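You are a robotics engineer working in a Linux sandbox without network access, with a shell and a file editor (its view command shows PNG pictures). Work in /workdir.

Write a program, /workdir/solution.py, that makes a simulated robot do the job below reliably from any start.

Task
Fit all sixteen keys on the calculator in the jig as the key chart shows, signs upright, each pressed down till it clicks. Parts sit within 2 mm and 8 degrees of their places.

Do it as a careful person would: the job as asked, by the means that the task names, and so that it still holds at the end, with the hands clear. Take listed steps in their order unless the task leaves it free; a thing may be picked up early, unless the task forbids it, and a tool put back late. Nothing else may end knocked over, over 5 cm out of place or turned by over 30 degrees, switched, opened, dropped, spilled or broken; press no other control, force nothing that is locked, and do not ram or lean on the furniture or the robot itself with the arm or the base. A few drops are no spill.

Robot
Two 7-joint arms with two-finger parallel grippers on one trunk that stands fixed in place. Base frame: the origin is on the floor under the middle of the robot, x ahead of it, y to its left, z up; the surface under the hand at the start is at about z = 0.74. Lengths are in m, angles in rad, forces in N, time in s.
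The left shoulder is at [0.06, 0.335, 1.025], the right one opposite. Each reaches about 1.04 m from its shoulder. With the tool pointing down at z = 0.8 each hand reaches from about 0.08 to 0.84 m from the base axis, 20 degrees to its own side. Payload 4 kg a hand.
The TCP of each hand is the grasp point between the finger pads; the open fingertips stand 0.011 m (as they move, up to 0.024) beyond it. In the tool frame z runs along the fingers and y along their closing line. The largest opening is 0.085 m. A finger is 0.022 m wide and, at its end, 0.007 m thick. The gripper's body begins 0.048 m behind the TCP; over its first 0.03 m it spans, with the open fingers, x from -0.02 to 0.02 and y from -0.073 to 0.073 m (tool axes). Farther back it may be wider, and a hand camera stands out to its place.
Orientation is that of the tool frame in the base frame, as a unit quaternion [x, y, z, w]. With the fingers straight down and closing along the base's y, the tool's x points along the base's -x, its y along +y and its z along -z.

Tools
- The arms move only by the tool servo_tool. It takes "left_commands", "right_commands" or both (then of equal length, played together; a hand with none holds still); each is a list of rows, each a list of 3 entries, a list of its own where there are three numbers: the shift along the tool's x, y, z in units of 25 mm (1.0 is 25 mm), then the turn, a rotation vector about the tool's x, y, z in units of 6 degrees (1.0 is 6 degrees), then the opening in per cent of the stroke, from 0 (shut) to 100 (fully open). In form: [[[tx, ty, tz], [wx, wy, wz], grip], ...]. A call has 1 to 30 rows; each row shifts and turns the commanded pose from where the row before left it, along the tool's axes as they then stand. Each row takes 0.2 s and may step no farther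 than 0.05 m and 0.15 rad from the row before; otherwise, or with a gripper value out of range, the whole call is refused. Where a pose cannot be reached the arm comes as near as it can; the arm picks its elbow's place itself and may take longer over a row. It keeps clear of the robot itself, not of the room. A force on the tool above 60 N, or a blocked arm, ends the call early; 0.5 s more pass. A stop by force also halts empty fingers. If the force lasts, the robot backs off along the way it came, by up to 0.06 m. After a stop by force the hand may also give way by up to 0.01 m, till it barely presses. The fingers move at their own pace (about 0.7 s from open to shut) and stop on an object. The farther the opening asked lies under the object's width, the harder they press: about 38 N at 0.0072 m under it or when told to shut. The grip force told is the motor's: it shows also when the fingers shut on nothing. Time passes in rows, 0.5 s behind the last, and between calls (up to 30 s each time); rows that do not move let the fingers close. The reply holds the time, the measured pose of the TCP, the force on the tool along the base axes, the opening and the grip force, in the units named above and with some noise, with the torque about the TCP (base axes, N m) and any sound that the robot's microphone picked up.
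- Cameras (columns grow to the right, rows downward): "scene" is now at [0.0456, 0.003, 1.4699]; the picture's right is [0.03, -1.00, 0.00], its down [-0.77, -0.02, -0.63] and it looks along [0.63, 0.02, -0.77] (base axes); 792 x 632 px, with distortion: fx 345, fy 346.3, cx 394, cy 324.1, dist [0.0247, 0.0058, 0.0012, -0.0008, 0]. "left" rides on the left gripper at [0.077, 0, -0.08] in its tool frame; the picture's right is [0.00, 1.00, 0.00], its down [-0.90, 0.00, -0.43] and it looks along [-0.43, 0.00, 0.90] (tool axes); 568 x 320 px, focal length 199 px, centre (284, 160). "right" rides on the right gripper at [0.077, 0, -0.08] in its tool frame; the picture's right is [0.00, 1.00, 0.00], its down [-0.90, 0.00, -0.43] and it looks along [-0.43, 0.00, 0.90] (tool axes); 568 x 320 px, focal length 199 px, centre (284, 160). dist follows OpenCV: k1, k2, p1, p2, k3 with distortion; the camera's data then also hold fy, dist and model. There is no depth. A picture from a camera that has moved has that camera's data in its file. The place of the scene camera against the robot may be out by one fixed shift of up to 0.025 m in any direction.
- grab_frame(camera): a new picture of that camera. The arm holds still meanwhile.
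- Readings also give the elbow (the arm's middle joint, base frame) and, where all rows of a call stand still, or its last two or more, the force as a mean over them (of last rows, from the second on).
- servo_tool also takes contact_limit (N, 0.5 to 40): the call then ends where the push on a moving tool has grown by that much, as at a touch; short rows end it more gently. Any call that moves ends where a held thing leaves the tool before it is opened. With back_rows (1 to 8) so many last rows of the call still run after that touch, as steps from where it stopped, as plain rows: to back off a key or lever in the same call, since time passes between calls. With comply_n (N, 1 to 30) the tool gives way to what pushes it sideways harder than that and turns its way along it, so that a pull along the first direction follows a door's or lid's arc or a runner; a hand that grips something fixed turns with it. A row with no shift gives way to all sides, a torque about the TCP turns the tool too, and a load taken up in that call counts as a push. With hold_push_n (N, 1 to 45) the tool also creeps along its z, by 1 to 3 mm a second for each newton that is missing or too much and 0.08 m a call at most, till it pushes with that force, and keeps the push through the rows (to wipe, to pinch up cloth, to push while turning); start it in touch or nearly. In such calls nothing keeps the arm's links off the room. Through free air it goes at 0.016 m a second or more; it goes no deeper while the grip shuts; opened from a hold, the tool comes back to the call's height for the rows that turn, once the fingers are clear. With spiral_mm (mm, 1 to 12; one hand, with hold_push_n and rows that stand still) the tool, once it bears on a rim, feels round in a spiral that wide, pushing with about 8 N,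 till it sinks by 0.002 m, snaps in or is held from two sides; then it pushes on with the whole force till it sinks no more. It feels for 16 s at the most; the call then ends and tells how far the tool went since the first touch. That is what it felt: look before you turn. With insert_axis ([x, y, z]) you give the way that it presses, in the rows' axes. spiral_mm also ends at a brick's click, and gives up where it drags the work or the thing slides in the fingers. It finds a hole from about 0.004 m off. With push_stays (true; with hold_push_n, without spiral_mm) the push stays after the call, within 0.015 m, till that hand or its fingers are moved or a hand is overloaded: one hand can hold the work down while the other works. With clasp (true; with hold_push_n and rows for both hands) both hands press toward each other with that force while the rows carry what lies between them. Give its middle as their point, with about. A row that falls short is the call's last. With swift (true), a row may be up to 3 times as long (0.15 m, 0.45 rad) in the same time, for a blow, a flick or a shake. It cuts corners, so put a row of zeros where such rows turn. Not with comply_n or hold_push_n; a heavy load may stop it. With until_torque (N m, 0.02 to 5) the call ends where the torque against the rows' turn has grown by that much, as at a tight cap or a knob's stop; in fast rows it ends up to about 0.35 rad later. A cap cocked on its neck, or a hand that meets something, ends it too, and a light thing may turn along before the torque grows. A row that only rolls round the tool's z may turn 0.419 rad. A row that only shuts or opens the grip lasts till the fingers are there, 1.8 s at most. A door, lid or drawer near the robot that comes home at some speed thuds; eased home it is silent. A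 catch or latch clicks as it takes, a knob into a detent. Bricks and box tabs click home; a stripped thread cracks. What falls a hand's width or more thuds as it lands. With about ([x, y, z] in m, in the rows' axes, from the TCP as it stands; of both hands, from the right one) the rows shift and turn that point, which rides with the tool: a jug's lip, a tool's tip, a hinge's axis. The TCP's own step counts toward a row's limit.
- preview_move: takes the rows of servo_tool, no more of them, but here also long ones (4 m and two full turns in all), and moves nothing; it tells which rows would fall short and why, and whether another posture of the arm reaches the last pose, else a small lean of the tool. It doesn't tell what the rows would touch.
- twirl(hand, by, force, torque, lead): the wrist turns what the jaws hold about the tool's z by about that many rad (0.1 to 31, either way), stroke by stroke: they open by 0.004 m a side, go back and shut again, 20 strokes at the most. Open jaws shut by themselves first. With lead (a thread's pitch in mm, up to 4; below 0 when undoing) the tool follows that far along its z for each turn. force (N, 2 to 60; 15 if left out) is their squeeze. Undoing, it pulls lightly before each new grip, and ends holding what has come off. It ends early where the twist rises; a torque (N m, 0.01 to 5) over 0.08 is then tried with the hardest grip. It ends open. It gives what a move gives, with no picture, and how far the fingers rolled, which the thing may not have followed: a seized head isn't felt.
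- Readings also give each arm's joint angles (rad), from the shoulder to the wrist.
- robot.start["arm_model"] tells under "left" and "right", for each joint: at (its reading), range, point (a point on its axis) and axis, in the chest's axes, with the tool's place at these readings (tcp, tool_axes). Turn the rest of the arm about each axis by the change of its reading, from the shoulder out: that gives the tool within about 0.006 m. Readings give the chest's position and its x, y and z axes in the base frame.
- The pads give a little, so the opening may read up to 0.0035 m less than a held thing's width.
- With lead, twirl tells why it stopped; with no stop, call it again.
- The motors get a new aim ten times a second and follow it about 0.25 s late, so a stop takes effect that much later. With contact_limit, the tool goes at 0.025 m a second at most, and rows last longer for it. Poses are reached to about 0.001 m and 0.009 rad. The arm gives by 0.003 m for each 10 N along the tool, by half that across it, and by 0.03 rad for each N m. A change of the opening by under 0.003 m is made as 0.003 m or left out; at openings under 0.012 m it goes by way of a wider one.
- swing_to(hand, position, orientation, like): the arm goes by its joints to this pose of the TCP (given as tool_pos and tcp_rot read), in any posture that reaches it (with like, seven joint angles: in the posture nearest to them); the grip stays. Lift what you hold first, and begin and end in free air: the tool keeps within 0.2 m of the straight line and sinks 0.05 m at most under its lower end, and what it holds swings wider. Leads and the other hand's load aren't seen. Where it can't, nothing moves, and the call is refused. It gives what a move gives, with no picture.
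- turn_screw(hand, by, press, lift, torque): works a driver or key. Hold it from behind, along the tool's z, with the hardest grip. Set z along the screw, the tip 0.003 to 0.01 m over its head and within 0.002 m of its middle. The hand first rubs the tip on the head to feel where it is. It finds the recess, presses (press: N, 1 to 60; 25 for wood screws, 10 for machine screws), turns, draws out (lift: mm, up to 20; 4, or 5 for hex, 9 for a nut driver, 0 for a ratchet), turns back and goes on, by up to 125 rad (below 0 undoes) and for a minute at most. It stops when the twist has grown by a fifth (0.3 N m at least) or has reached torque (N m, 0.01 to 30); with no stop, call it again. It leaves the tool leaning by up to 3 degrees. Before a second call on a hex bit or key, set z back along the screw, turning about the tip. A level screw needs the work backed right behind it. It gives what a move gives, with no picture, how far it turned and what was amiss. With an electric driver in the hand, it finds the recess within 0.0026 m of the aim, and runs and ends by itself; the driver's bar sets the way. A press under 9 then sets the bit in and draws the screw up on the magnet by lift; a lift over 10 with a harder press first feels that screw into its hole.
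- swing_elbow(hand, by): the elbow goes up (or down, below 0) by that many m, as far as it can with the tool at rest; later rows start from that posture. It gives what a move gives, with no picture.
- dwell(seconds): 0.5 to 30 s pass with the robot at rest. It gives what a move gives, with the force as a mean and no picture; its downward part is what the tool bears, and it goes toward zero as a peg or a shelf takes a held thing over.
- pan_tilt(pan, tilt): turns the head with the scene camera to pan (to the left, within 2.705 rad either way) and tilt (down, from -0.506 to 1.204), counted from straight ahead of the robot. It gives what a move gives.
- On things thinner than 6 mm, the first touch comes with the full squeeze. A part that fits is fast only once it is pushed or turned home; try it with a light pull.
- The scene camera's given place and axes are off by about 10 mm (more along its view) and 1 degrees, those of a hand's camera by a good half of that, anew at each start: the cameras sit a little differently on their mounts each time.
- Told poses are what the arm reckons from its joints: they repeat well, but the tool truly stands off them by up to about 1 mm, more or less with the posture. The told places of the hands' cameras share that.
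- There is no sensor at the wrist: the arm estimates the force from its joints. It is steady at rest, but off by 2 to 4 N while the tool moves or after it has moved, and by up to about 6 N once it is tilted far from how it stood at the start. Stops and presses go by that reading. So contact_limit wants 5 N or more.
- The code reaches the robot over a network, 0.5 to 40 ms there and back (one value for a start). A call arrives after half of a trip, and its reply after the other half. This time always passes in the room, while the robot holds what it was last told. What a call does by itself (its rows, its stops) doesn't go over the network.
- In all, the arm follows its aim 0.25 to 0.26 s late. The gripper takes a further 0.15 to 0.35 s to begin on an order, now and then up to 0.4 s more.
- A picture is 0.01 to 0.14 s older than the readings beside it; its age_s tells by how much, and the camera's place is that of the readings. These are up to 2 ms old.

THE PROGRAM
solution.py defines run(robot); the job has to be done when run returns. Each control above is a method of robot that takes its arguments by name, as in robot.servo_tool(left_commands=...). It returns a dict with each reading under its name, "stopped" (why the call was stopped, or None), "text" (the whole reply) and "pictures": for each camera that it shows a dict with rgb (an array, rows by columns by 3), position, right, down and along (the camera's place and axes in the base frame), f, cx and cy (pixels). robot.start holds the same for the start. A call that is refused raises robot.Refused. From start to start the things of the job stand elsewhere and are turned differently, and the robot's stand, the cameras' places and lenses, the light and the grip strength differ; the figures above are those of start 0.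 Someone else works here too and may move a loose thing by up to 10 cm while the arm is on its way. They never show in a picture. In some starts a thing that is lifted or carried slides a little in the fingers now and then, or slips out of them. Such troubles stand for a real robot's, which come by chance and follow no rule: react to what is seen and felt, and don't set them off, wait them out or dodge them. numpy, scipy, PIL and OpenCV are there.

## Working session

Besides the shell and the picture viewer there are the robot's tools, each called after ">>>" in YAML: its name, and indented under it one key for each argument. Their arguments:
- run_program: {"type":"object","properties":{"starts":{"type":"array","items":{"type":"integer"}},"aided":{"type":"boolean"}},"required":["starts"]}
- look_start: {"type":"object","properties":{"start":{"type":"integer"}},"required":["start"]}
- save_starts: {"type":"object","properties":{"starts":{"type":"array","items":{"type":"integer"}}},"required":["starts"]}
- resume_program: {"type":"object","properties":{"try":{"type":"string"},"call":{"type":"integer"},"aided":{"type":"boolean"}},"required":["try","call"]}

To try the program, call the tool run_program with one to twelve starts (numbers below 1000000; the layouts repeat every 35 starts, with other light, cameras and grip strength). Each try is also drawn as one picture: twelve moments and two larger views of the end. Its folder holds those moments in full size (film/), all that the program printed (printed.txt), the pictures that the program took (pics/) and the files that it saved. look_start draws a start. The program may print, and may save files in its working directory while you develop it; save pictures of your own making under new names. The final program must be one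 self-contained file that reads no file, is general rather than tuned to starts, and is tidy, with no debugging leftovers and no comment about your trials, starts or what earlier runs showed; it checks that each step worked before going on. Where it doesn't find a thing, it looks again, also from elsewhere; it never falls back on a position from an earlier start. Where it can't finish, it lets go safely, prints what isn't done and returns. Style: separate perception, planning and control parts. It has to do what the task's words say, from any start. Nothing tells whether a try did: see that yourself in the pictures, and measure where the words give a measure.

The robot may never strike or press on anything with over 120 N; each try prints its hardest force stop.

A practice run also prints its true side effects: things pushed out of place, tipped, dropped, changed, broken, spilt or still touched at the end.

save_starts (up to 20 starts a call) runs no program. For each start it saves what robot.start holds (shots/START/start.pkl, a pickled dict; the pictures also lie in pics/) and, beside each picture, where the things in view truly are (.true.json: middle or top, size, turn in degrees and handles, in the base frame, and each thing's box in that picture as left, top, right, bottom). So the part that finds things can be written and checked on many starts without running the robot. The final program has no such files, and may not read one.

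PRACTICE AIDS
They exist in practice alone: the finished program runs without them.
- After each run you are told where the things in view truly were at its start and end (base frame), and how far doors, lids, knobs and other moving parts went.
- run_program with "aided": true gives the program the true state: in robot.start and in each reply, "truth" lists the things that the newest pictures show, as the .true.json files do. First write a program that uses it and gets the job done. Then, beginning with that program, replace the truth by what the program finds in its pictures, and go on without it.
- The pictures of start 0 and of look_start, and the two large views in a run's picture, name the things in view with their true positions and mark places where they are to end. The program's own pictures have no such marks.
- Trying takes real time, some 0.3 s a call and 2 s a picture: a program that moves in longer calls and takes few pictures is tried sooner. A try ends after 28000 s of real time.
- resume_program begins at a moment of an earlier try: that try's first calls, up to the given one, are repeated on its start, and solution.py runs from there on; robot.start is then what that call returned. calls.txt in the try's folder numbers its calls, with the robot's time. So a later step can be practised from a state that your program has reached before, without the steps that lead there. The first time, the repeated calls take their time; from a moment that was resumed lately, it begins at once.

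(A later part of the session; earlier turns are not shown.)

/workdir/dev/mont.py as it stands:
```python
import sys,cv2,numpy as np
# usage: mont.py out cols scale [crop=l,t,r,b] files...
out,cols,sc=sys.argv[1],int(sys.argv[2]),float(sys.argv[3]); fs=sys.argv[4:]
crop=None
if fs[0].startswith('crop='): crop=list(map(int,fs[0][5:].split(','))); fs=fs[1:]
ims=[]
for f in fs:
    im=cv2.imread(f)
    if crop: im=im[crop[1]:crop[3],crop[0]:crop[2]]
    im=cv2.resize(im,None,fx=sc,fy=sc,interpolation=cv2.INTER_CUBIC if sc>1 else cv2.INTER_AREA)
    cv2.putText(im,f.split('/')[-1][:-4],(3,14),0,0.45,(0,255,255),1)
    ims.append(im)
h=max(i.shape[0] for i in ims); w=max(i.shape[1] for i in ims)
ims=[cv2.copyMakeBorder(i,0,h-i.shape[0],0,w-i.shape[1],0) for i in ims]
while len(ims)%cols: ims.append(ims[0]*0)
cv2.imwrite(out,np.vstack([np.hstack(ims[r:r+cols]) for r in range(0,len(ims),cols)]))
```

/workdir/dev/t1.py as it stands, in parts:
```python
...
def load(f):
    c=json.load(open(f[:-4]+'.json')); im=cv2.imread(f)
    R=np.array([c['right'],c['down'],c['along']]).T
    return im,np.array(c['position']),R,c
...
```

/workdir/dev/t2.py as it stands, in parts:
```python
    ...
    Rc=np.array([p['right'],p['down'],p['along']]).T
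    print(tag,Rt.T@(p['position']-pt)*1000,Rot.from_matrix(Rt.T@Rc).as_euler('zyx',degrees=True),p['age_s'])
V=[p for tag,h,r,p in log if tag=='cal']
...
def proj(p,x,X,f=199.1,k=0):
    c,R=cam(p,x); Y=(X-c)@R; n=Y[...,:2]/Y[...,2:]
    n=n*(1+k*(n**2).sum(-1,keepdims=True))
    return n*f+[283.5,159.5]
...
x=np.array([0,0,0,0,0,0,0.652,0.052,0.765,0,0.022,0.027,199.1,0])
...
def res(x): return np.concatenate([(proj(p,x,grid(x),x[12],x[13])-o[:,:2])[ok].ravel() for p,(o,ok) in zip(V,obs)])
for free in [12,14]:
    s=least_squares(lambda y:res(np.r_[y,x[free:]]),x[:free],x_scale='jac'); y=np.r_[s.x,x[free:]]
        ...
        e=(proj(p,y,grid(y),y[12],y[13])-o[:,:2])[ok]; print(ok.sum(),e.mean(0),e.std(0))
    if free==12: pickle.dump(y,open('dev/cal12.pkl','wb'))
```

>>> run_program:
  starts: [12]
  aided: true

```text
start 12: the program ran to its end; ended at 96 s after 101 calls; force stops 0; side effects: none; picture: runs/007_start12/film.png
truly, at the start (base frame, m): seven key middle [0.691, 0.146, 0.749], turned -53.0 degrees; eight key middle [0.746, 0.143, 0.75], turned 44.0 degrees; nine key middle [0.595, 0.206, 0.749], turned 99.0 degrees; divide key middle [0.504, 0.03, 0.75], turned -111.0 degrees; four key middle [0.466, 0.155, 0.75], turned 19.0 degrees; five key middle [0.673, -0.218, 0.75], turned 129.0 degrees; six key middle [0.53, 0.133, 0.75], turned 146.0 degrees; times key middle [0.476, -0.094, 0.75], turned 11.0 degrees; one key middle [0.633, -0.047, 0.753], turned -174.0 degrees; two key middle [0.489, 0.204, 0.75], turned 37.0 degrees; three key middle [0.804, 0.318, 0.75], turned 0.0 degrees; minus key middle [0.548, 0.085, 0.75], turned -152.0 degrees; clear key middle [0.571, -0.212, 0.75], turned -99.0 degrees; zero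 key middle [0.462, 0.013, 0.75], turned 164.0 degrees; equals key middle [0.634, 0.329, 0.748], turned 176.0 degrees; plus key middle [0.796, -0.059, 0.75], turned -154.0 degrees
truly, at the end (base frame, m): seven key middle [0.691, 0.146, 0.749], turned -53.0 degrees; eight key middle [0.746, 0.143, 0.75], turned 44.0 degrees; nine key middle [0.595, 0.206, 0.749], turned 99.0 degrees; divide key middle [0.504, 0.03, 0.75], turned -111.0 degrees; four key middle [0.659, 0.09, 0.766], turned -90.0 degrees; five key middle [0.673, -0.218, 0.75], turned 129.0 degrees; six key middle [0.53, 0.133, 0.75], turned 146.0 degrees; times key middle [0.476, -0.094, 0.75], turned 11.0 degrees; one key middle [0.633, -0.047, 0.753], turned -174.0 degrees; two key middle [0.489, 0.204, 0.75], turned 37.0 degrees; three key middle [0.804, 0.318, 0.75], turned 0.0 degrees; minus key middle [0.548, 0.085, 0.75], turned -152.0 degrees; clear key middle [0.571, -0.212, 0.75], turned -99.0 degrees; zero key middle [0.462, 0.013, 0.75], turned 164.0 degrees; equals key middle [0.634, 0.329, 0.748], turned 176.0 degrees; plus key middle [0.796, -0.059, 0.75], turned -154.0 degrees
1 0.34 0.23] [1.9, -0.2, 2.3] [2.0, -0.44, 2.47] 0.0328 None []
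step [0, 0, 25] 77.4 [659.5  90.6 814.3] [0.11 0.34 0.23] [-0.5, -1.0, 0.7] None 0.0328 None []
step [0, 0, 0] 79.4 [659.4  91.9 814. ] [0.11 0.34 0.23] [-0.2, -1.2, 1.0] [-0.26, -1.14, 0.97] 0.0 None []
step [0, 0, -20] 80.3 [660.2  91.6 799.6] [0.11 0.11 0.23] [-3.6, 1.4, 9.9] None 0.0 None []
step [0, 0, -1.5] 81.4 [660.4  91.6 799.5] [0.11 0.34 0.11] [-5.3, 1.5, 12.6] None 0.0 None []
step [0, 0, -1.5] 82.5 [660.4  91.5 799.5] [0.11 0.34 0.11] [-5.8, 1.7, 14.0] None 0.0 None []
step [0, 0, -1.5] 83.7 [660.5  91.4 799.4] [0.11 0.34 0.23] [-6.9, 2.2, 16.9] None 0.0 None []
step [0, 0, -1.5] 84.8 [660.5  91.4 799.4] [0.11 0.34 0.23] [-7.5, 2.5, 18.3] None 0.0 None []
step [0, 0, -1.5] 85.9 [660.5  91.3 799.3] [0.11 0.23 0.23] [-8.7, 3.0, 21.5] None 0.0 None []
step [0, 0, -1.5] 87.0 [660.4  91.2 799.3] [0.11 0.11 0.23] [-7.9, 3.0, 22.1] None 0.0 None []
step [0, 0, -1.5] 88.2 [660.5  91.1 799.2] [0.11 0.11 0.23] [-8.9, 3.5, 24.6] None 0.0 None []
step [0, 0, -1.5] 89.3 [660.5  91.1 799.2] [0.11 0.11 0.23] [-9.5, 3.8, 26.3] None 0.0 None []
step [0, 0, -1.5] 90.4 [660.5  91.1 799.2] [0.   0.   0.11] [-9.4, 2.9, 27.4] None 0.0 None []
step [0, 0, -1.5] 91.6 [660.7  91.  799.2] [0.   0.   0.11] [-10.4, 3.4, 30.2] None 0.0 None []
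step [0, 0, -1.5] 92.7 [660.7  91.  799.2] [0.   0.   0.23] [-11.0, 3.7, 31.6] None 0.0 None []
step [0, 0, -1.5] 93.8 [660.7  90.9 799.1] [0.   0.   0.23] [-12.1, 4.2, 34.5] None 0.0 None []
step [0, 0, -1.5] 94.9 [660.7  90.8 799.1] [0.   0.   0.23] [-12.7, 4.4, 36.0] None 0.0 None []
t: 94.9
left_tool_pos: [0.6607, 0.0908, 0.7991]
left_tcp_rot: [-0.002, 1.0, 0.0, 0.0]
left_force: [-12.7, 4.4, 36.0]
left_ft_torque: [0.12, 0.16, 0.06]
left_finger_gap: 0.0
left_finger_force: 29.0
left_joint angles: [0.195, 1.089, -0.48, 0.955, 0.456, 1.189, 2.527]
left_elbow: [0.4258, 0.2641, 1.223]
right_tool_pos: [0.3989, -0.3998, 1.0502]
right_tcp_rot: [0.0, 1.0, 0.0, 0.001]
right_force: [0.8, -0.9, -0.6]
right_ft_torque: [0.2, 0.27, 0.26]
right_finger_gap: 0.0853
right_finger_force: 0.0
right_joint angles: [-1.154, 0.272, -1.189, 1.712, 0.26, 1.332, 3.058]
right_elbow: [0.0949, -0.4319, 1.432]
left joints allow a turn about the tool's z of: [0.698, -6.283]
chest position: [-0.0009, 0.0, 1.0247]
chest axes: [[1.0, 0.0, 0.001], [0.0, 1.0, 0.0], [-0.001, 0.0, 1.0]]
head pan, tilt: [0.131, 0.883]
step [0, 0, 50] 95.9 [659.5  91.6 824.4] [0.11 0.34 0.23] [0.3, 0.4, 1.1] None 0.0 None []
```

```bash
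cd /workdir; head -95 runs/007_start12/printed.txt | cut -c1-200
```

```text
right t 2.4 err [-0.3  0.4 -0.2] [ 0.11 -0.23  0.11] F [0.6, -0.7, -0.4] gap 0.0853 q [-1.159, 0.272, -1.192, 1.714, 0.26, 1.33, 3.06] None
left t 4.5 err [-0.8  0.  -0.3] [ 0.11  0.11 -0.23] F [1.3, -0.2, -0.3] gap 0.0 q [0.398, 0.698, -0.431, 1.843, 0.431, 0.698, 2.066] None
at 4.5 [399.2  50.  799.7] [ 0.11  0.11 -0.23] [1.3, -0.2, -0.3] None 0.0 None []
step [0, 0, 0] 5.2 [399.4  50.3 800.1] [ 0.    0.11 -0.23] [1.3, -0.1, -0.3] [1.29, -0.14, -0.31] 0.0 None []
step [0, 0, 0] 5.9 [399.5  50.3 800.2] [ 0.    0.11 -0.23] [1.3, -0.2, -0.3] [1.3, -0.15, -0.31] 0.0 None []
step [0, 0, 0] 6.7 [399.4  50.3 800.1] [ 0.11  0.11 -0.23] [1.3, -0.1, -0.3] [1.3, -0.15, -0.31] 0.0 None []
dwell 8.2 [399.4  50.3 800.1] [ 0.    0.11 -0.23] [1.3, -0.2, -0.3] [1.31, -0.15, -0.31] 0.0 None []
step [0.3, 0, 0] 8.9 [400.5  50.4 800.2] [ 0.11  0.11 -0.23] [0.8, 0.2, -0.2] None 0.0 None []
step [0.3, 0, 0] 9.6 [400.4  50.4 800.1] [ 0.11  0.11 -0.23] [0.8, 0.2, -0.3] None 0.0 None []
step [0.3, 0, 0] 10.4 [400.4  50.4 800.1] [ 0.    0.11 -0.23] [0.8, 0.2, -0.2] None 0.0 None []
step [0.3, 0, 0] 11.1 [400.4  50.4 800.1] [ 0.11  0.11 -0.23] [0.8, 0.2, -0.3] None 0.0 None []
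step [0.3, 0, 0] 11.8 [401.7  50.7 800.1] [ 0.    0.11 -0.23] [1.1, -0.1, -1.0] None 0.0 None []
step [0.3, 0, 0] 12.5 [401.6  50.7 800.1] [ 0.11  0.11 -0.23] [1.1, 0.0, -1.0] None 0.0 None []
step [0, 0.3, 0] 13.3 [401.6  50.7 800.1] [ 0.    0.11 -0.23] [1.1, -0.1, -0.9] None 0.0 None []
step [0, 0.3, 0] 14.0 [401.6  50.7 800.1] [ 0.11  0.11 -0.23] [1.1, 0.0, -1.0] None 0.0 None []
step [0, 0.3, 0] 14.7 [401.1  51.8 800. ] [ 0.    0.11 -0.23] [1.1, -0.3, -0.8] None 0.0 None []
step [0, 0.3, 0] 15.4 [401.1  51.7 800.1] [ 0.    0.11 -0.23] [1.0, -0.3, -0.8] None 0.0 None []
step [0, 0.3, 0] 16.2 [401.1  51.7 800. ] [ 0.    0.11 -0.23] [1.1, -0.4, -0.8] None 0.0 None []
step [0, 0.3, 0] 16.9 [401.1  51.7 800. ] [ 0.    0.11 -0.23] [1.1, -0.3, -0.8] None 0.0 None []
step [-0.5, -0.5, 0] 17.6 [401.1  51.7 800. ] [ 0.    0.11 -0.23] [1.1, -0.3, -0.8] None 0.0 None []
step [-0.5, -0.5, 0] 18.3 [400.4  51.5 800.2] [ 0.    0.11 -0.23] [1.0, -0.1, -0.9] None 0.0 None []
step [-0.5, -0.5, 0] 19.1 [400.4  50.3 800.4] [ 0.11  0.11 -0.23] [0.6, -0.1, -0.8] None 0.0 None []
step [-0.5, -0.5, 0] 19.8 [399.1  50.4 800.2] [ 0.11  0.11 -0.23] [1.1, -0.4, -0.8] None 0.0 None []
step [-0.5, -0.5, 0] 20.5 [399.2  50.4 800.3] [ 0.    0.11 -0.23] [1.1, -0.4, -0.8] None 0.0 None []
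step [-0.5, -0.5, 0] 21.2 [398.4  49.1 800.2] [ 0.11  0.11 -0.23] [1.5, 0.2, -0.6] None 0.0 None []
step [0, 0, -0.5] 22.0 [398.5  49.1 800.2] [ 0.    0.11 -0.23] [1.5, 0.2, -0.6] None 0.0 None []
step [0, 0, -0.5] 22.7 [398.7  49.4 799.1] [ 0.11  0.11 -0.23] [1.1, 0.7, -0.1] None 0.0 None []
step [0, 0, -0.5] 23.4 [398.7  49.4 799.2] [ 0.    0.11 -0.23] [1.1, 0.7, -0.2] None 0.0 None []
step [0, 0, -28] 24.4 [398.1  49.9 770.3] [ 0.11  0.23 -0.23] [0.8, 0.0, 1.8] None 0.0 None []
STOP stopped in row 5 (left hand): the force on the tool changed by as much as was asked; the commanded pose now lies on the row's line, as far along as the tool got
step [0, 0, -15] 25.9 [398.   48.5 764. ] [ 0.11  0.11 -0.23] [-1.0, 0.9, 3.0] None 0.0 stopped in row 5 (left hand): the force on the tool changed by as much as was asked; the commanded pose now lies
step [0, 0, 0] 27.0 [398.4  49.8 763.9] [ 0.    0.11 -0.23] [-0.3, 0.8, 1.7] [-0.45, 0.65, 2.05] 0.0 None []
step [0, 0, -1] 27.7 [398.4  49.6 763.9] [ 0.    0.11 -0.23] [-0.6, 1.1, 4.3] None 0.0 None []
step [0, 0, -1] 28.4 [398.4  49.6 763.9] [ 0.11  0.   -0.23] [-1.1, 1.6, 6.5] None 0.0 None []
step [0, 0, 0] 29.6 [398.4  49.6 763.9] [ 0.11  0.11 -0.23] [-1.1, 1.5, 6.6] [-1.11, 1.58, 6.58] 0.0 None []
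step [0, 0, 1] 30.3 [398.4  49.6 763.9] [ 0.11  0.11 -0.23] [-0.7, 1.2, 4.6] None 0.0 None []
step [0, 0, 1] 31.0 [398.3  49.7 763.9] [ 0.11  0.11 -0.23] [-0.4, 1.0, 2.2] None 0.0 None []
step [0, 0, 1] 31.7 [398.4  49.8 764.9] [ 0.11  0.11 -0.23] [0.2, 1.4, 1.1] None 0.0 None []
step [0, 0, 1] 32.5 [398.4  49.8 766.1] [ 0.    0.11 -0.23] [0.4, 1.5, 0.3] None 0.0 None []
step [0, 0, 1] 33.2 [398.7  49.8 767.2] [ 0.    0.11 -0.23] [0.1, 1.1, 0.0] None 0.0 None []
step [0, 0, 1] 33.9 [398.6  49.6 768.1] [ 0.    0.11 -0.23] [-0.1, 1.1, 0.1] None 0.0 None []
step [0, 0, 60] 34.8 [398.3  49.5 828.2] [ 0.    0.   -0.23] [-1.1, -0.6, 0.6] None 0.0 None []
left t 36.7 err [-0.2  0.9 -0.7] [0.   0.   0.34] F [-0.5, 0.3, 0.6] gap 0.0 q [0.281, 1.066, -0.435, 0.913, 0.401, 1.232, 2.496] None
left t 37.4 err [ 0.2 -0.4  1.1] [ 0.   -0.23 -0.23] F [-0.6, 0.4, 1.5] gap 0.0 q [0.281, 1.091, -0.429, 0.935, 0.412, 1.183, 2.494] None
deck 37.4 [649.2  50.6 796.1] [ 0.   -0.23 -0.23] [-0.6, 0.4, 1.5] None 0.0 None []
STOP stopped in row 4 (left hand): the force on the tool changed by as much as was asked; the commanded pose now lies on the row's line, as far along as the tool got
step [0, 0, -15] 38.8 [648.8  51.4 789.9] [ 0.11 -0.11 -0.23] [1.8, 1.0, 3.1] None 0.0 stopped in row 4 (left hand): the force on the tool changed by as much as was asked; the commanded pose now lies 
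step [0, 0, 0] 40.0 [649.   51.2 790. ] [ 0.   -0.11 -0.23] [2.3, 0.5, 2.1] [2.23, 0.64, 2.33] 0.0 None []
step [0, 0, -1] 40.7 [649.   51.2 790. ] [ 0.   -0.23 -0.23] [1.9, 0.7, 3.9] None 0.0 None []
step [0, 0, -1] 41.4 [649.   51.2 789.9] [ 0.   -0.11 -0.23] [1.5, 1.1, 5.8] None 0.0 None []
step [0, 0, 0] 42.5 [649.   51.2 789.9] [ 0.   -0.11 -0.23] [1.5, 1.0, 5.8] [1.5, 1.06, 5.82] 0.0 None []
step [0, 0, 1] 43.3 [649.   51.2 789.9] [ 0.   -0.11 -0.23] [2.1, 0.7, 4.5] None 0.0 None []
step [0, 0, 1] 44.0 [649.   51.2 790. ] [ 0.   -0.11 -0.23] [2.7, 0.3, 2.8] None 0.0 None []
step [0, 0, 1] 44.7 [648.7  51.  790.6] [ 0.   -0.11 -0.23] [1.9, 0.7, 1.5] None 0.0 None []
step [0, 0, 1] 45.5 [649.1  51.  792.2] [ 0.   -0.23 -0.23] [1.9, 0.1, 1.5] None 0.0 None []
step [0, 0, 1] 46.2 [649.3  51.  793. ] [ 0.   -0.23 -0.23] [2.3, 0.3, 1.0] None 0.0 None []
step [0, 0, 1] 46.9 [649.3  51.  793. ] [ 0.   -0.23 -0.23] [2.3, 0.3, 1.0] None 0.0 None []
step [0, 0, 60] 47.8 [649.3  50.7 853.9] [ 0.   -0.23 -0.23] [-0.8, 0.7, 1.3] None 0.0 None []
left t 51.1 err [-0.4 -0.5  0.9] [-0.25  0.04  0.12] F [0.6, 0.1, 0.6] gap 0.0382 q [0.387, 0.586, -0.023, 1.829, 0.014, 0.724, 0.822] None
left t 52.1 err [ 0.3  0.8 -0.4] [ 0.29  0.21 -0.04] F [0.8, 0.2, 1.6] gap 0.0382 q [0.41, 0.693, 0.009, 1.859, -0.002, 0.595, 0.836] None
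left t 52.9 err [ 0.3 -0.3 -0.8] [-0.03  0.16 -0.04] F [0.9, -0.9, 1.7] gap 0.0382 q [0.407, 0.693, 0.003, 1.862, -0.005, 0.588, 0.84] None
pre 52.9 [466.3 154.7 777.2] [  0.13   0.13 108.96] [0.9, -0.9, 1.7] None 0.0382 None []
step [0, 0, 0] 54.9 [465.8 155.1 777.9] [  0.     0.13 109.12] [0.9, 0.1, 0.5] [0.89, 0.16, 0.56] 0.022 None []
step [0, 0, 50] 56.0 [466.1 154.9 828.3] [  0.     0.13 109.12] [-0.1, 0.7, 1.9] None 0.022 None []
left t 59.5 err [-0.7 -0.3 -0.4] [ 0.23 -0.11  0.11] F [-1.1, 0.2, 1.9] gap 0.022 q [0.197, 1.045, -0.485, 0.939, 0.445, 1.243, 2.532] None
left t 60.2 err [ 0.2 -0.4  0.6] [-0.23 -0.34 -0.34] F [1.4, 1.1, 2.7] gap 0.022 q [0.19, 1.068, -0.483, 0.967, 0.454, 1.189, 2.532] None
left t 60.9 err [ 0.2  0.1 -1.1] [0.23 0.34 0.23] F [1.9, 1.2, 2.1] gap 0.022 q [0.197, 1.08, -0.48, 0.942, 0.449, 1.213, 2.531] None
hover 60.9 [660.2  91.3 806.9] [0.23 0.34 0.23] [1.9, 1.2, 2.1] None 0.022 None []
step [0, 0, -1.5] 62.1 [660.4  91.3 805.8] [0.11 0.34 0.23] [1.8, 0.7, 2.0] None 0.022 None []
step [0, 0, -1.5] 63.2 [660.1  91.4 804.6] [0.11 0.34 0.23] [1.8, 0.6, 2.3] None 0.022 None []
step [0, 0, -1.5] 64.3 [660.   91.2 802.7] [0.11 0.46 0.23] [2.1, -0.4, 1.8] None 0.022 None []
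step [0, 0, -1.5] 65.5 [660.   91.  801.8] [0.11 0.34 0.23] [2.1, -0.3, 3.1] None 0.022 None []
step [0, 0, -1.5] 66.6 [660.1  90.9 800.5] [0.11 0.34 0.23] [2.3, -0.6, 4.8] None 0.022 None []
step [0, 0, -1.5] 67.7 [659.9  91.  799.6] [0.   0.34 0.11] [2.8, -1.2, 5.3] None 0.022 None []
step [0, 0, -1.5] 68.8 [660.   91.1 798.8] [0.11 0.34 0.23] [1.9, -0.4, 6.4] None 0.022 None []
step [0, 0, -1.5] 70.0 [659.8  91.  798.2] [0.11 0.34 0.23] [1.0, -0.1, 7.9] None 0.022 None []
step [0, 0, -1.5] 71.1 [660.   91.1 797.5] [0.   0.34 0.11] [1.1, -0.8, 8.3] None 0.022 None []
step [0, 0, -1.5] 72.2 [659.8  91.1 795.3] [0.   0.34 0.11] [1.1, -1.8, 7.6] None 0.022 None []
step [0, 0, -1.5] 73.3 [660.1  91.  793.7] [0.11 0.34 0.23] [0.8, -0.5, 7.8] None 0.022 None [('heard', 'snap')]
step [0, 0, -1.5] 74.5 [660.1  91.  793.6] [0.11 0.34 0.23] [0.1, -0.3, 9.6] None 0.022 None []
step [0, 0, 0] 76.5 [660.   91.  793.6] [0.11 0.34 0.23] [1.9, -0.2, 2.3] [2.0, -0.44, 2.47] 0.0328 None []
step [0, 0, 25] 77.4 [659.5  90.6 814.3] [0.11 0.34 0.23] [-0.5, -1.0, 0.7] None 0.0328 None []
step [0, 0, 0] 79.4 [659.4  91.9 814. ] [0.11 0.34 0.23] [-0.2, -1.2, 1.0] [-0.26, -1.14, 0.97] 0.0 None []
step [0, 0, -20] 80.3 [660.2  91.6 799.6] [0.11 0.11 0.23] [-3.6, 1.4, 9.9] None 0.0 None []
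step [0, 0, -1.5] 81.4 [660.4  91.6 799.5] [0.11 0.34 0.11] [-5.3, 1.5, 12.6] None 0.0 None []
step [0, 0, -1.5] 82.5 [660.4  91.5 799.5] [0.11 0.34 0.11] [-5.8, 1.7, 14.0] None 0.0 None []
step [0, 0, -1.5] 83.7 [660.5  91.4 799.4] [0.11 0.34 0.23] [-6.9, 2.2, 16.9] None 0.0 None []
step [0, 0, -1.5] 84.8 [660.5  91.4 799.4] [0.11 0.34 0.23] [-7.5, 2.5, 18.3] None 0.0 None []
step [0, 0, -1.5] 85.9 [660.5  91.3 799.3] [0.11 0.23 0.23] [-8.7, 3.0, 21.5] None 0.0 None []
step [0, 0, -1.5] 87.0 [660.4  91.2 799.3] [0.11 0.11 0.23] [-7.9, 3.0, 22.1] None 0.0 None []
step [0, 0, -1.5] 88.2 [660.5  91.1 799.2] [0.11 0.11 0.23] [-8.9, 3.5, 24.6] None 0.0 None []
step [0, 0, -1.5] 89.3 [660.5  91.1 799.2] [0.11 0.11 0.23] [-9.5, 3.8, 26.3] None 0.0 None []
step [0, 0, -1.5] 90.4 [660.5  91.1 799.2] [0.   0.   0.11] [-9.4, 2.9, 27.4] None 0.0 None []
step [0, 0, -1.5] 91.6 [660.7  91.  799.2] [0.   0.   0.11] [-10.4, 3.4, 30.2] None 0.0 None []
step [0, 0, -1.5] 92.7 [660.7  91.  799.2] [0.   0.   0.23] [-11.0, 3.7, 31.6] None 0.0 None []
```

```bash
cd /workdir; cat > dev/t3.py <<'EOF'
import pickle,numpy as np
from scipy.spatial.transform import Rotation as Rot
np.set_printoptions(precision=2,suppress=True,linewidth=200)
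for f in ['006','007']:
  for tag,h,r,p in pickle.load(open(f'runs/{f}_start12/log.pkl','rb')):
    Rt=Rot.from_quat(r[h+'_tcp_rot']).as_matrix(); pt=np.array(r[h+'_tool_pos'])
    Rc=Rot.from_matrix(np.array([p['right'],p['down'],p['along']]).T).as_matrix()
    a=np.radians(25.47); M=np.array([[0,1,0],[-np.cos(a),0,-np.sin(a)],[-np.sin(a),0,np.cos(a)]]).T
    R2=Rc@M.T
    print(tag,h,pt,(p['position']-pt-R2@[.077,0,-.08])*1000,Rot.from_matrix(R2@Rt.T).as_rotvec(degrees=True),Rot.from_matrix(Rt.T@R2).as_rotvec(degrees=True))
EOF
python3 dev/t3.py;  P=runs/007_start12/pics; python3 dev/mont.py v/b.png 3 2.2 crop=154,20,414,270 $(ls $P/*left.png | tail -6)
```

```text
cal left [0.66 0.05 0.84] [ 1.08  0.17 -0.72] [ 0.01  0.05 -0.11] [-0.01  0.05  0.11]
cal left [0.65 0.05 0.84] [ 1.44  0.14 -0.73] [ 0.02  0.07 -0.22] [-0.07  0.04  0.22]
cal left [0.65 0.06 0.84] [ 1.1   0.62 -0.96] [ 0.03  0.03 -0.13] [-0.03 -0.03  0.13]
cal left [0.65 0.05 0.84] [ 1.23  0.52 -0.78] [ 0.04  0.04 -0.1 ] [-0.   -0.06  0.1 ]
cal left [0.65 0.05 0.84] [ 1.09  0.95 -0.6 ] [-0.04 -0.01 -0.09] [-0.04  0.01  0.09]
cal left [0.65 0.08 0.83] [ 1.1   1.32 -0.88] [ 0.02 -0.01 -0.02] [ 0.   -0.02  0.02]
cal left [0.63 0.05 0.84] [ 0.94  0.2  -0.59] [-0.08  0.01 -0.09] [0.11 0.01 0.06]
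cal left [0.66 0.08 0.83] [ 1.05  0.53 -0.65] [ 0.09  0.06 -0.03] [-0.09  0.07  0.  ]
cal left [0.66 0.03 0.83] [ 0.76  0.16 -0.98] [-0.05  0.06 -0.26] [ 0.05 -0.03  0.26]
cal left [0.62 0.05 0.91] [ 1.1   0.38 -0.6 ] [-0.06  0.03 -0.15] [0.06 0.03 0.15]
cal left [0.67 0.05 0.81] [ 1.12  0.55 -0.77] [ 0.09  0.04 -0.11] [-0.09  0.04  0.11]
eq left [0.66 0.33 0.78] [ 1.1   0.58 -0.88] [ 0.04  0.02 -0.07] [-0.04  0.02  0.07]
eq left [0.63 0.35 0.78] [ 1.09  0.5  -0.71] [ 0.05  0.06 -0.15] [-0.06 -0.05  0.15]
eq left [0.61 0.33 0.78] [ 1.17  0.47 -0.76] [-0.01  0.08 -0.1 ] [-0.01 -0.08  0.1 ]
fing left [0.36 0.1  0.85] [ 0.97  0.68 -0.66] [-0.08  0.04 -0.08] [0.07 0.06 0.08]
fing left [0.36 0.1  0.85] [ 1.25  0.61 -0.63] [-0.07  0.07 -0.16] [0.05 0.09 0.16]
fing left [0.36 0.1  0.85] [ 1.35  0.71 -0.63] [-0.07  0.07 -0.17] [0.05 0.09 0.17]
four left [0.47 0.15 0.8 ] [ 1.4   1.24 -0.79] [ 0.01  0.05 -0.13] [-0.04 -0.03  0.13]
four left [0.47 0.16 0.78] [ 1.32  0.45 -0.78] [-0.01  0.1  -0.08] [-0.09 -0.03  0.08]
four left [0.47 0.15 0.77] [ 1.13  0.99 -0.62] [-0.    0.11 -0.09] [-0.1  -0.03  0.09]
four left [0.47 0.15 0.77] [ 1.17  1.02 -0.66] [ 0.04  0.02 -0.25] [-0.   -0.05  0.25]
held left [0.47 0.16 0.85] [ 1.17  1.04 -0.92] [ 0.05  0.03 -0.09] [-0.01 -0.06  0.09]
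held left [0.45 0.05 0.95] [ 0.98  0.94 -0.78] [ 0.02  0.05 -0.16] [ 0.02 -0.05  0.16]
side right [ 0.45 -0.07  0.96] [ 0.19 -0.05  0.34] [ 0.11  0.02 -0.14] [ 0.07 -0.11  0.12]
side right [ 0.45 -0.07  0.96] [0.03 0.03 0.24] [ 0.   -0.07 -0.2 ] [ 0.19 -0.01  0.1 ]
side right [ 0.45 -0.07  0.96] [0.03 0.03 0.23] [ 0.   -0.07 -0.21] [ 0.19 -0.01  0.1 ]
side right [ 0.45 -0.06  0.96] [0.56 0.   0.25] [-0.06  0.06 -0.15] [0.06 0.06 0.15]
four left [0.47 0.15 0.78] [ 0.94  0.99 -0.58] [-0.   -0.03 -0.04] [0.02 0.01 0.04]
four left [0.47 0.16 0.78] [ 1.29  0.59 -0.76] [ 0.    0.06 -0.15] [-0.06 -0.02  0.15]
held left [0.47 0.15 0.83] [ 1.22  0.66 -0.6 ] [-0.02  0.02 -0.14] [-0.03  0.01  0.14]
hover left [0.66 0.09 0.83] [ 1.07  0.66 -0.84] [-0.   -0.   -0.16] [ 0.01 -0.    0.16]
hover left [0.66 0.09 0.81] [ 1.07  0.39 -0.91] [-0.08  0.04 -0.17] [0.08 0.04 0.17]
in left [0.66 0.09 0.79] [ 1.07  0.46 -0.81] [ 0.02 -0.04 -0.18] [-0.02 -0.04  0.18]
in left [0.66 0.09 0.79] [ 1.23  0.55 -0.75] [ 0.01 -0.01 -0.17] [-0.01 -0.01  0.17]
in left [0.66 0.09 0.81] [ 1.23  0.47 -0.85] [-0.05 -0.01 -0.17] [ 0.05 -0.01  0.17]
done left [0.66 0.09 0.82] [ 1.18  0.55 -0.8 ] [-0.07  0.03 -0.17] [0.07 0.03 0.17]
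```

View /workdir/v/b.png

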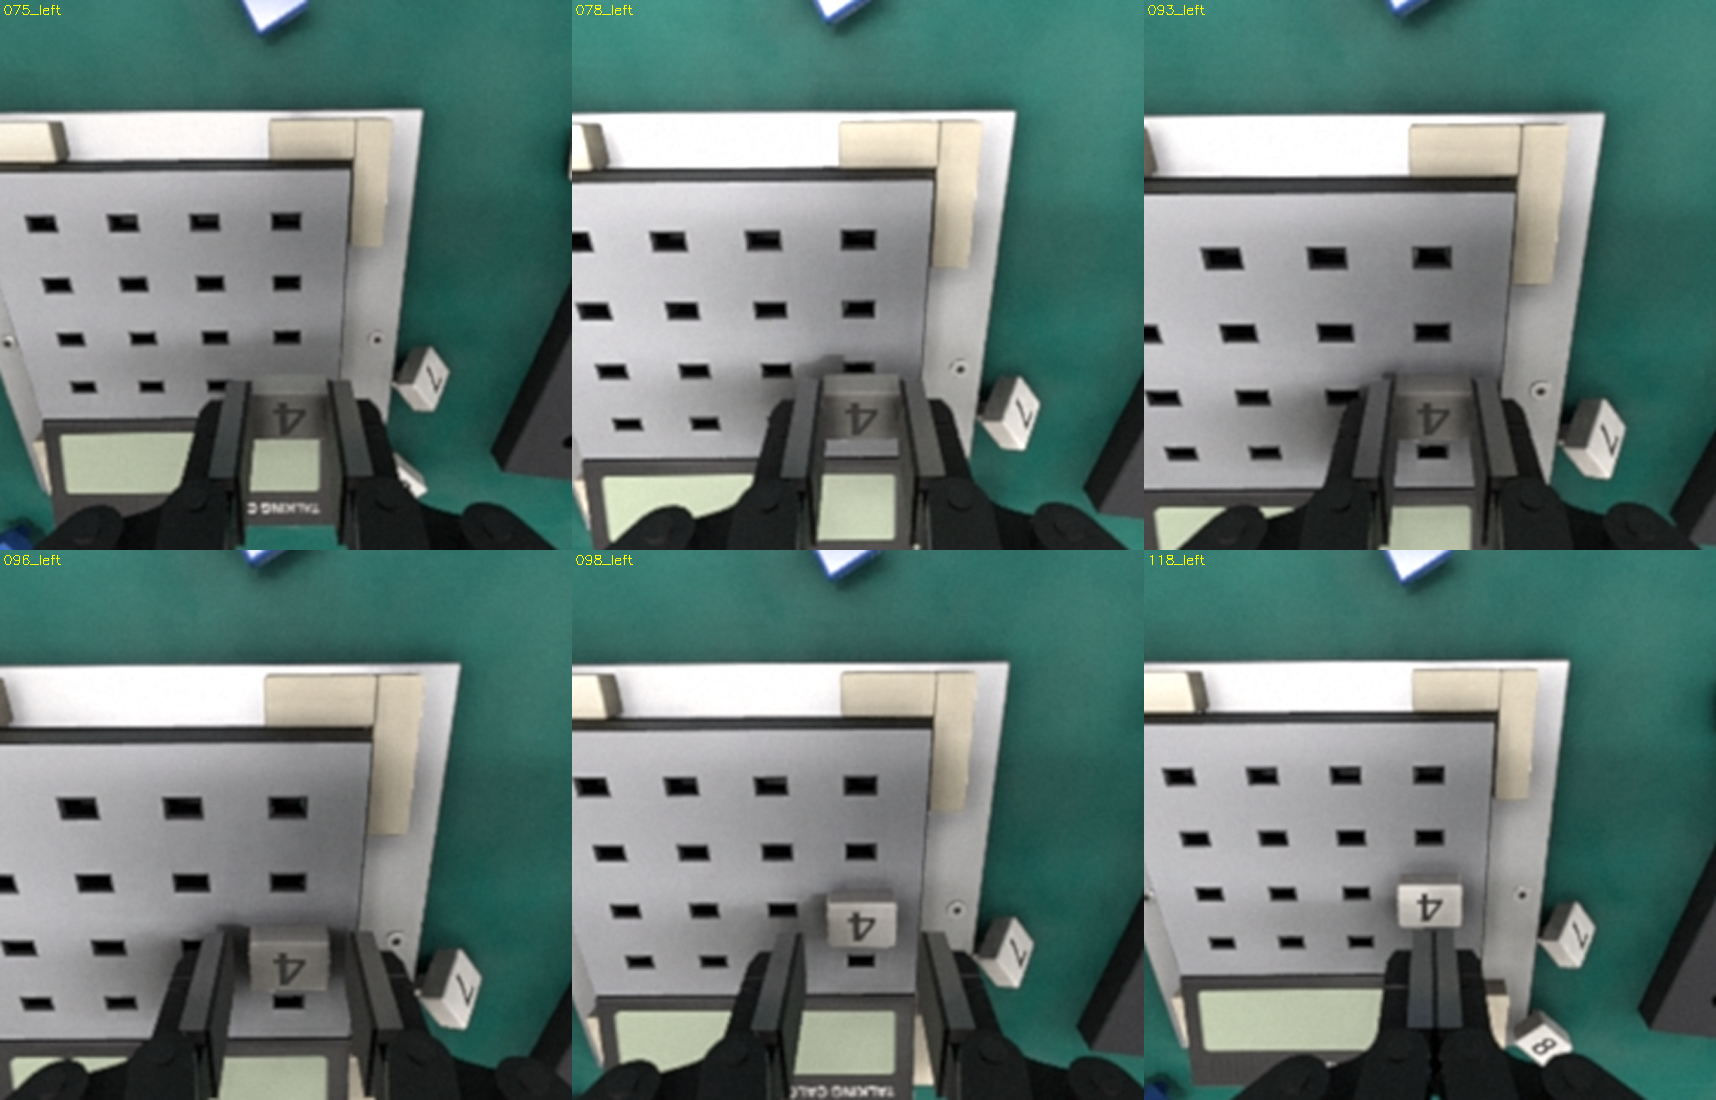

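```bash
cd /workdir; cat > dev/t4.py <<'EOF'
exec(open('dev/t2.py').read().split("for free in")[0].replace("    print(tag,Rt.T","    (tag,Rt.T"))
def full(y): return np.r_[y[:8],0.766-0.00077,y[8],.022,.027,199.1,0]
s=least_squares(lambda y:res(full(y)),np.r_[x[:8],0],x_scale='jac'); y=full(s.x); print(y*1000,np.sqrt(np.mean(s.fun**2)))
pickle.dump(y,open('dev/cal12.pkl','wb'))
def ortho(p,z,xr,yr,res):
    a,b=np.meshgrid(np.arange(xr[1],xr[0],-res),np.arange(yr[1],yr[0],-res),indexing='ij')
    X=np.stack([a,b,0*a+z-0.026],-1)@Rot.from_euler('z',y[9]).as_matrix().T+y[6:9]
    uv=proj(p,y,X).astype(np.float32)
    im=cv2.remap(p['rgb'][...,::-1].copy(),uv[...,0],uv[...,1],cv2.INTER_CUBIC)
    for k in range(-30,30):
        r=int(round((xr[1]-k*.01)/res)); c=int(round((yr[1]-k*.01)/res))
        if 0<=r<im.shape[0]: im[r,::6]=(0,0,255); cv2.putText(im,str(k*10),(0,r),0,.35,(0,255,255))
        if 0<=c<im.shape[1]: im[::6,c]=(0,0,255); cv2.putText(im,str(k*10),(c,10),0,.33,(0,255,255))
    return im
if __name__=='__main__':
    cv2.imwrite('v/a.png',np.hstack([ortho(V[5],z,(-.08,.125),(-.09,.09),0.0003) for z in [0.026,0.006,0.021]]))
    cv2.imwrite('v/b.png',np.hstack([ortho(V[i],z,(-.08,.125),(-.09,.09),0.0003) for i,z in [(4,0.021),(0,0.034),(4,0.034)]]))
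EOF
python3 dev/t4.py
```

```text
[    -0.6016     -5.1473     -1.6006     -9.0421      0.3719      1.4215    648.9774     50.7594    765.23        6.2886     22.         27.
 199100.          0.    ] 0.4195765240008462
```

View /workdir/v/a.png

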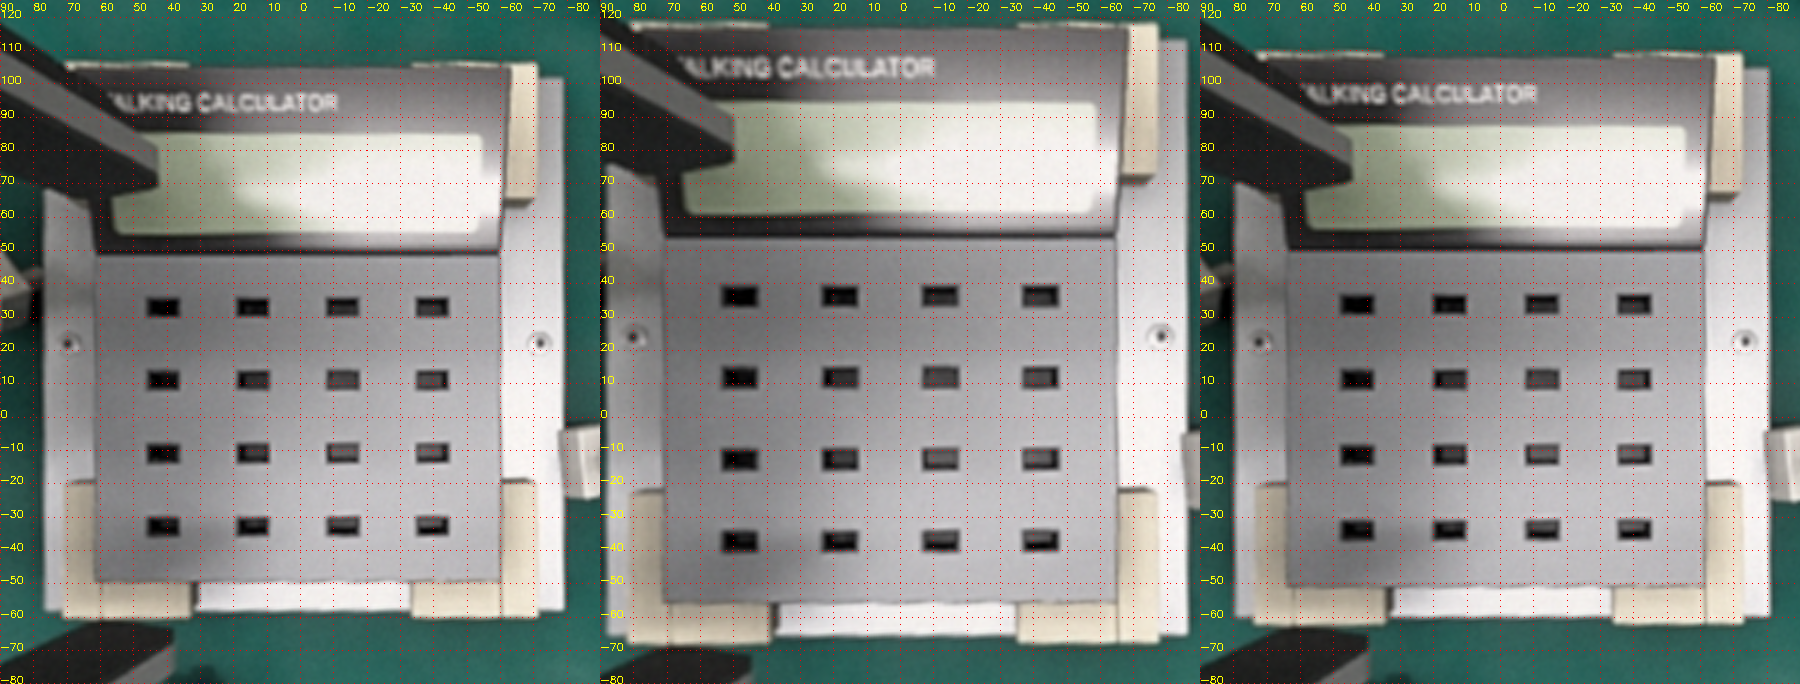

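View /workdir/v/b.png

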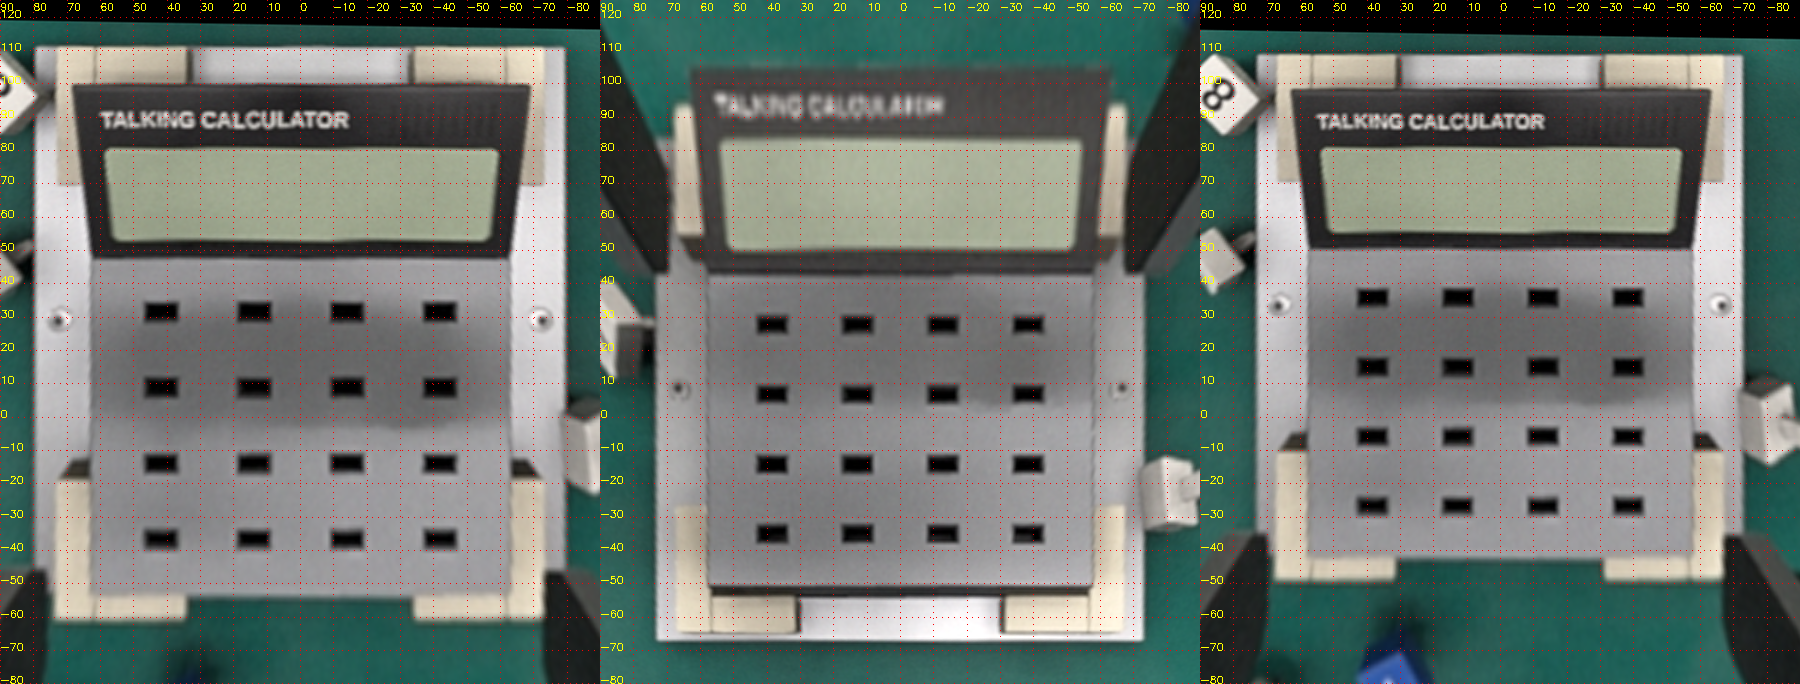

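```bash
cd /workdir; cat > dev/base.py <<'EOF'
import numpy as np, cv2, pickle, time
from scipy.spatial.transform import Rotation as Rot

def down(yaw):
    return Rot.from_euler('z', yaw).as_matrix() @ np.diag([-1., 1., -1.])
def tilt(R,ax,deg): return R@Rot.from_euler(ax,deg,degrees=True).as_matrix()

class Arm:
    def __init__(s, robot, hand):
        s.r=robot; s.h=hand; s.last=robot.start; s.grip=100; s.sync()
    def sync(s): s.cp=s.p; s.cR=s.R
    @property
    def p(s): return np.array(s.last[s.h+'_tool_pos'],float)
    @property
    def R(s): return Rot.from_quat(s.last[s.h+'_tcp_rot']).as_matrix()
    @property
    def F(s): return np.array(s.last[s.h+'_force'],float)
    def go(s,p,R=None,grip=None,step=0.045,turn=0.14,wait=0,quiet=False,**kw):
        if grip is not None: s.grip=grip
        p=np.array(p,float); R=s.cR if R is None else R
        rv=Rot.from_matrix(s.cR.T@R).as_rotvec()
        n=int(max(1,np.ceil(np.linalg.norm(p-s.cp)/step),np.ceil(np.linalg.norm(rv)/turn)))
        rows=[];Rc=s.cR
        for i in range(n):
            rows.append([(Rc.T@(p-s.cp)/n/0.025).tolist(),(rv/n/np.radians(6)).tolist(),s.grip])
            Rc=Rc@Rot.from_rotvec(rv/n).as_matrix()
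        rows+=[[[0,0,0],[0,0,0],s.grip]]*wait
        s.cp,s.cR=p,R
        for i in range(0,len(rows),30):
            s.last=r=s.r.servo_tool(**{s.h+'_commands':rows[i:i+30]},**kw)
            if r['stopped']: print('STOP',r['stopped']); s.sync(); break
        if not quiet: print(s.h,'t',r['t'],np.round(s.p*1000,1),'err',np.round((s.p-p)*1000,1),np.round(np.degrees(Rot.from_matrix(s.R@R.T).as_rotvec()),1),'F',r[s.h+'_force'],r[s.h+'_finger_gap'],r.get('heard',''))
        return r
EOF
cat dev/base.py > solution.py; cat >> solution.py <<'EOF'
def run(robot):
    T={t['name']:t for t in robot.start['truth']}
    L=Arm(robot,'left'); R=Arm(robot,'right')
    R.go([0.4,-0.4,1.05],down(0))
    c=np.array(T['four key']['centre']); yaw=np.radians(T['four key']['yaw'])
    Rg=down(yaw+np.pi/2)
    L.go([c[0],c[1],0.83],Rg,45)
    L.go([c[0],c[1],0.778],wait=1)
    L.go(L.cp,grip=10,wait=3)
    L.go([c[0],c[1],0.83])
    H=np.array([0.6589,0.0906,0.83])
    L.go(H,down(0))
    for d in [(0,0,0),(1,0,0),(1.5,0,0),(2,0,0),(2.5,0,0),(-1,0,0),(-1.5,0,0),(-2,0,0),(-2.5,0,0),(0,1,0),(0,1.5,0),(0,2,0),(0,2.5,0),(0,-1,0),(0,-1.5,0),(0,-2,0),(0,-2.5,0),(0,0,4),(0,0,8),(0,0,0)]:
        print(d)
        q=H+[d[0]/1000,d[1]/1000,0]
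        q[2]=0.806; L.go(q,down(np.radians(d[2])),wait=1)
        q[2]=0.7985; L.go(q,step=0.003,wait=1)
        q[2]=0.812; L.go(q,quiet=True)
    robot.grab_frame(camera='left')
    q=H+[0.003,0.002,0]; q[2]=0.8045; L.go(q,wait=1)
    r=L.go(q,wait=2,hold_push_n=8,spiral_mm=5); print(r['text']); L.sync()
    robot.grab_frame(camera='left')
    L.go(L.cp,grip=40,wait=2)
    L.go(L.cp+[0,0,0.03]); robot.grab_frame(camera='left')
    print(L.last['truth'][4])
EOF
```

```text
(no output)
```

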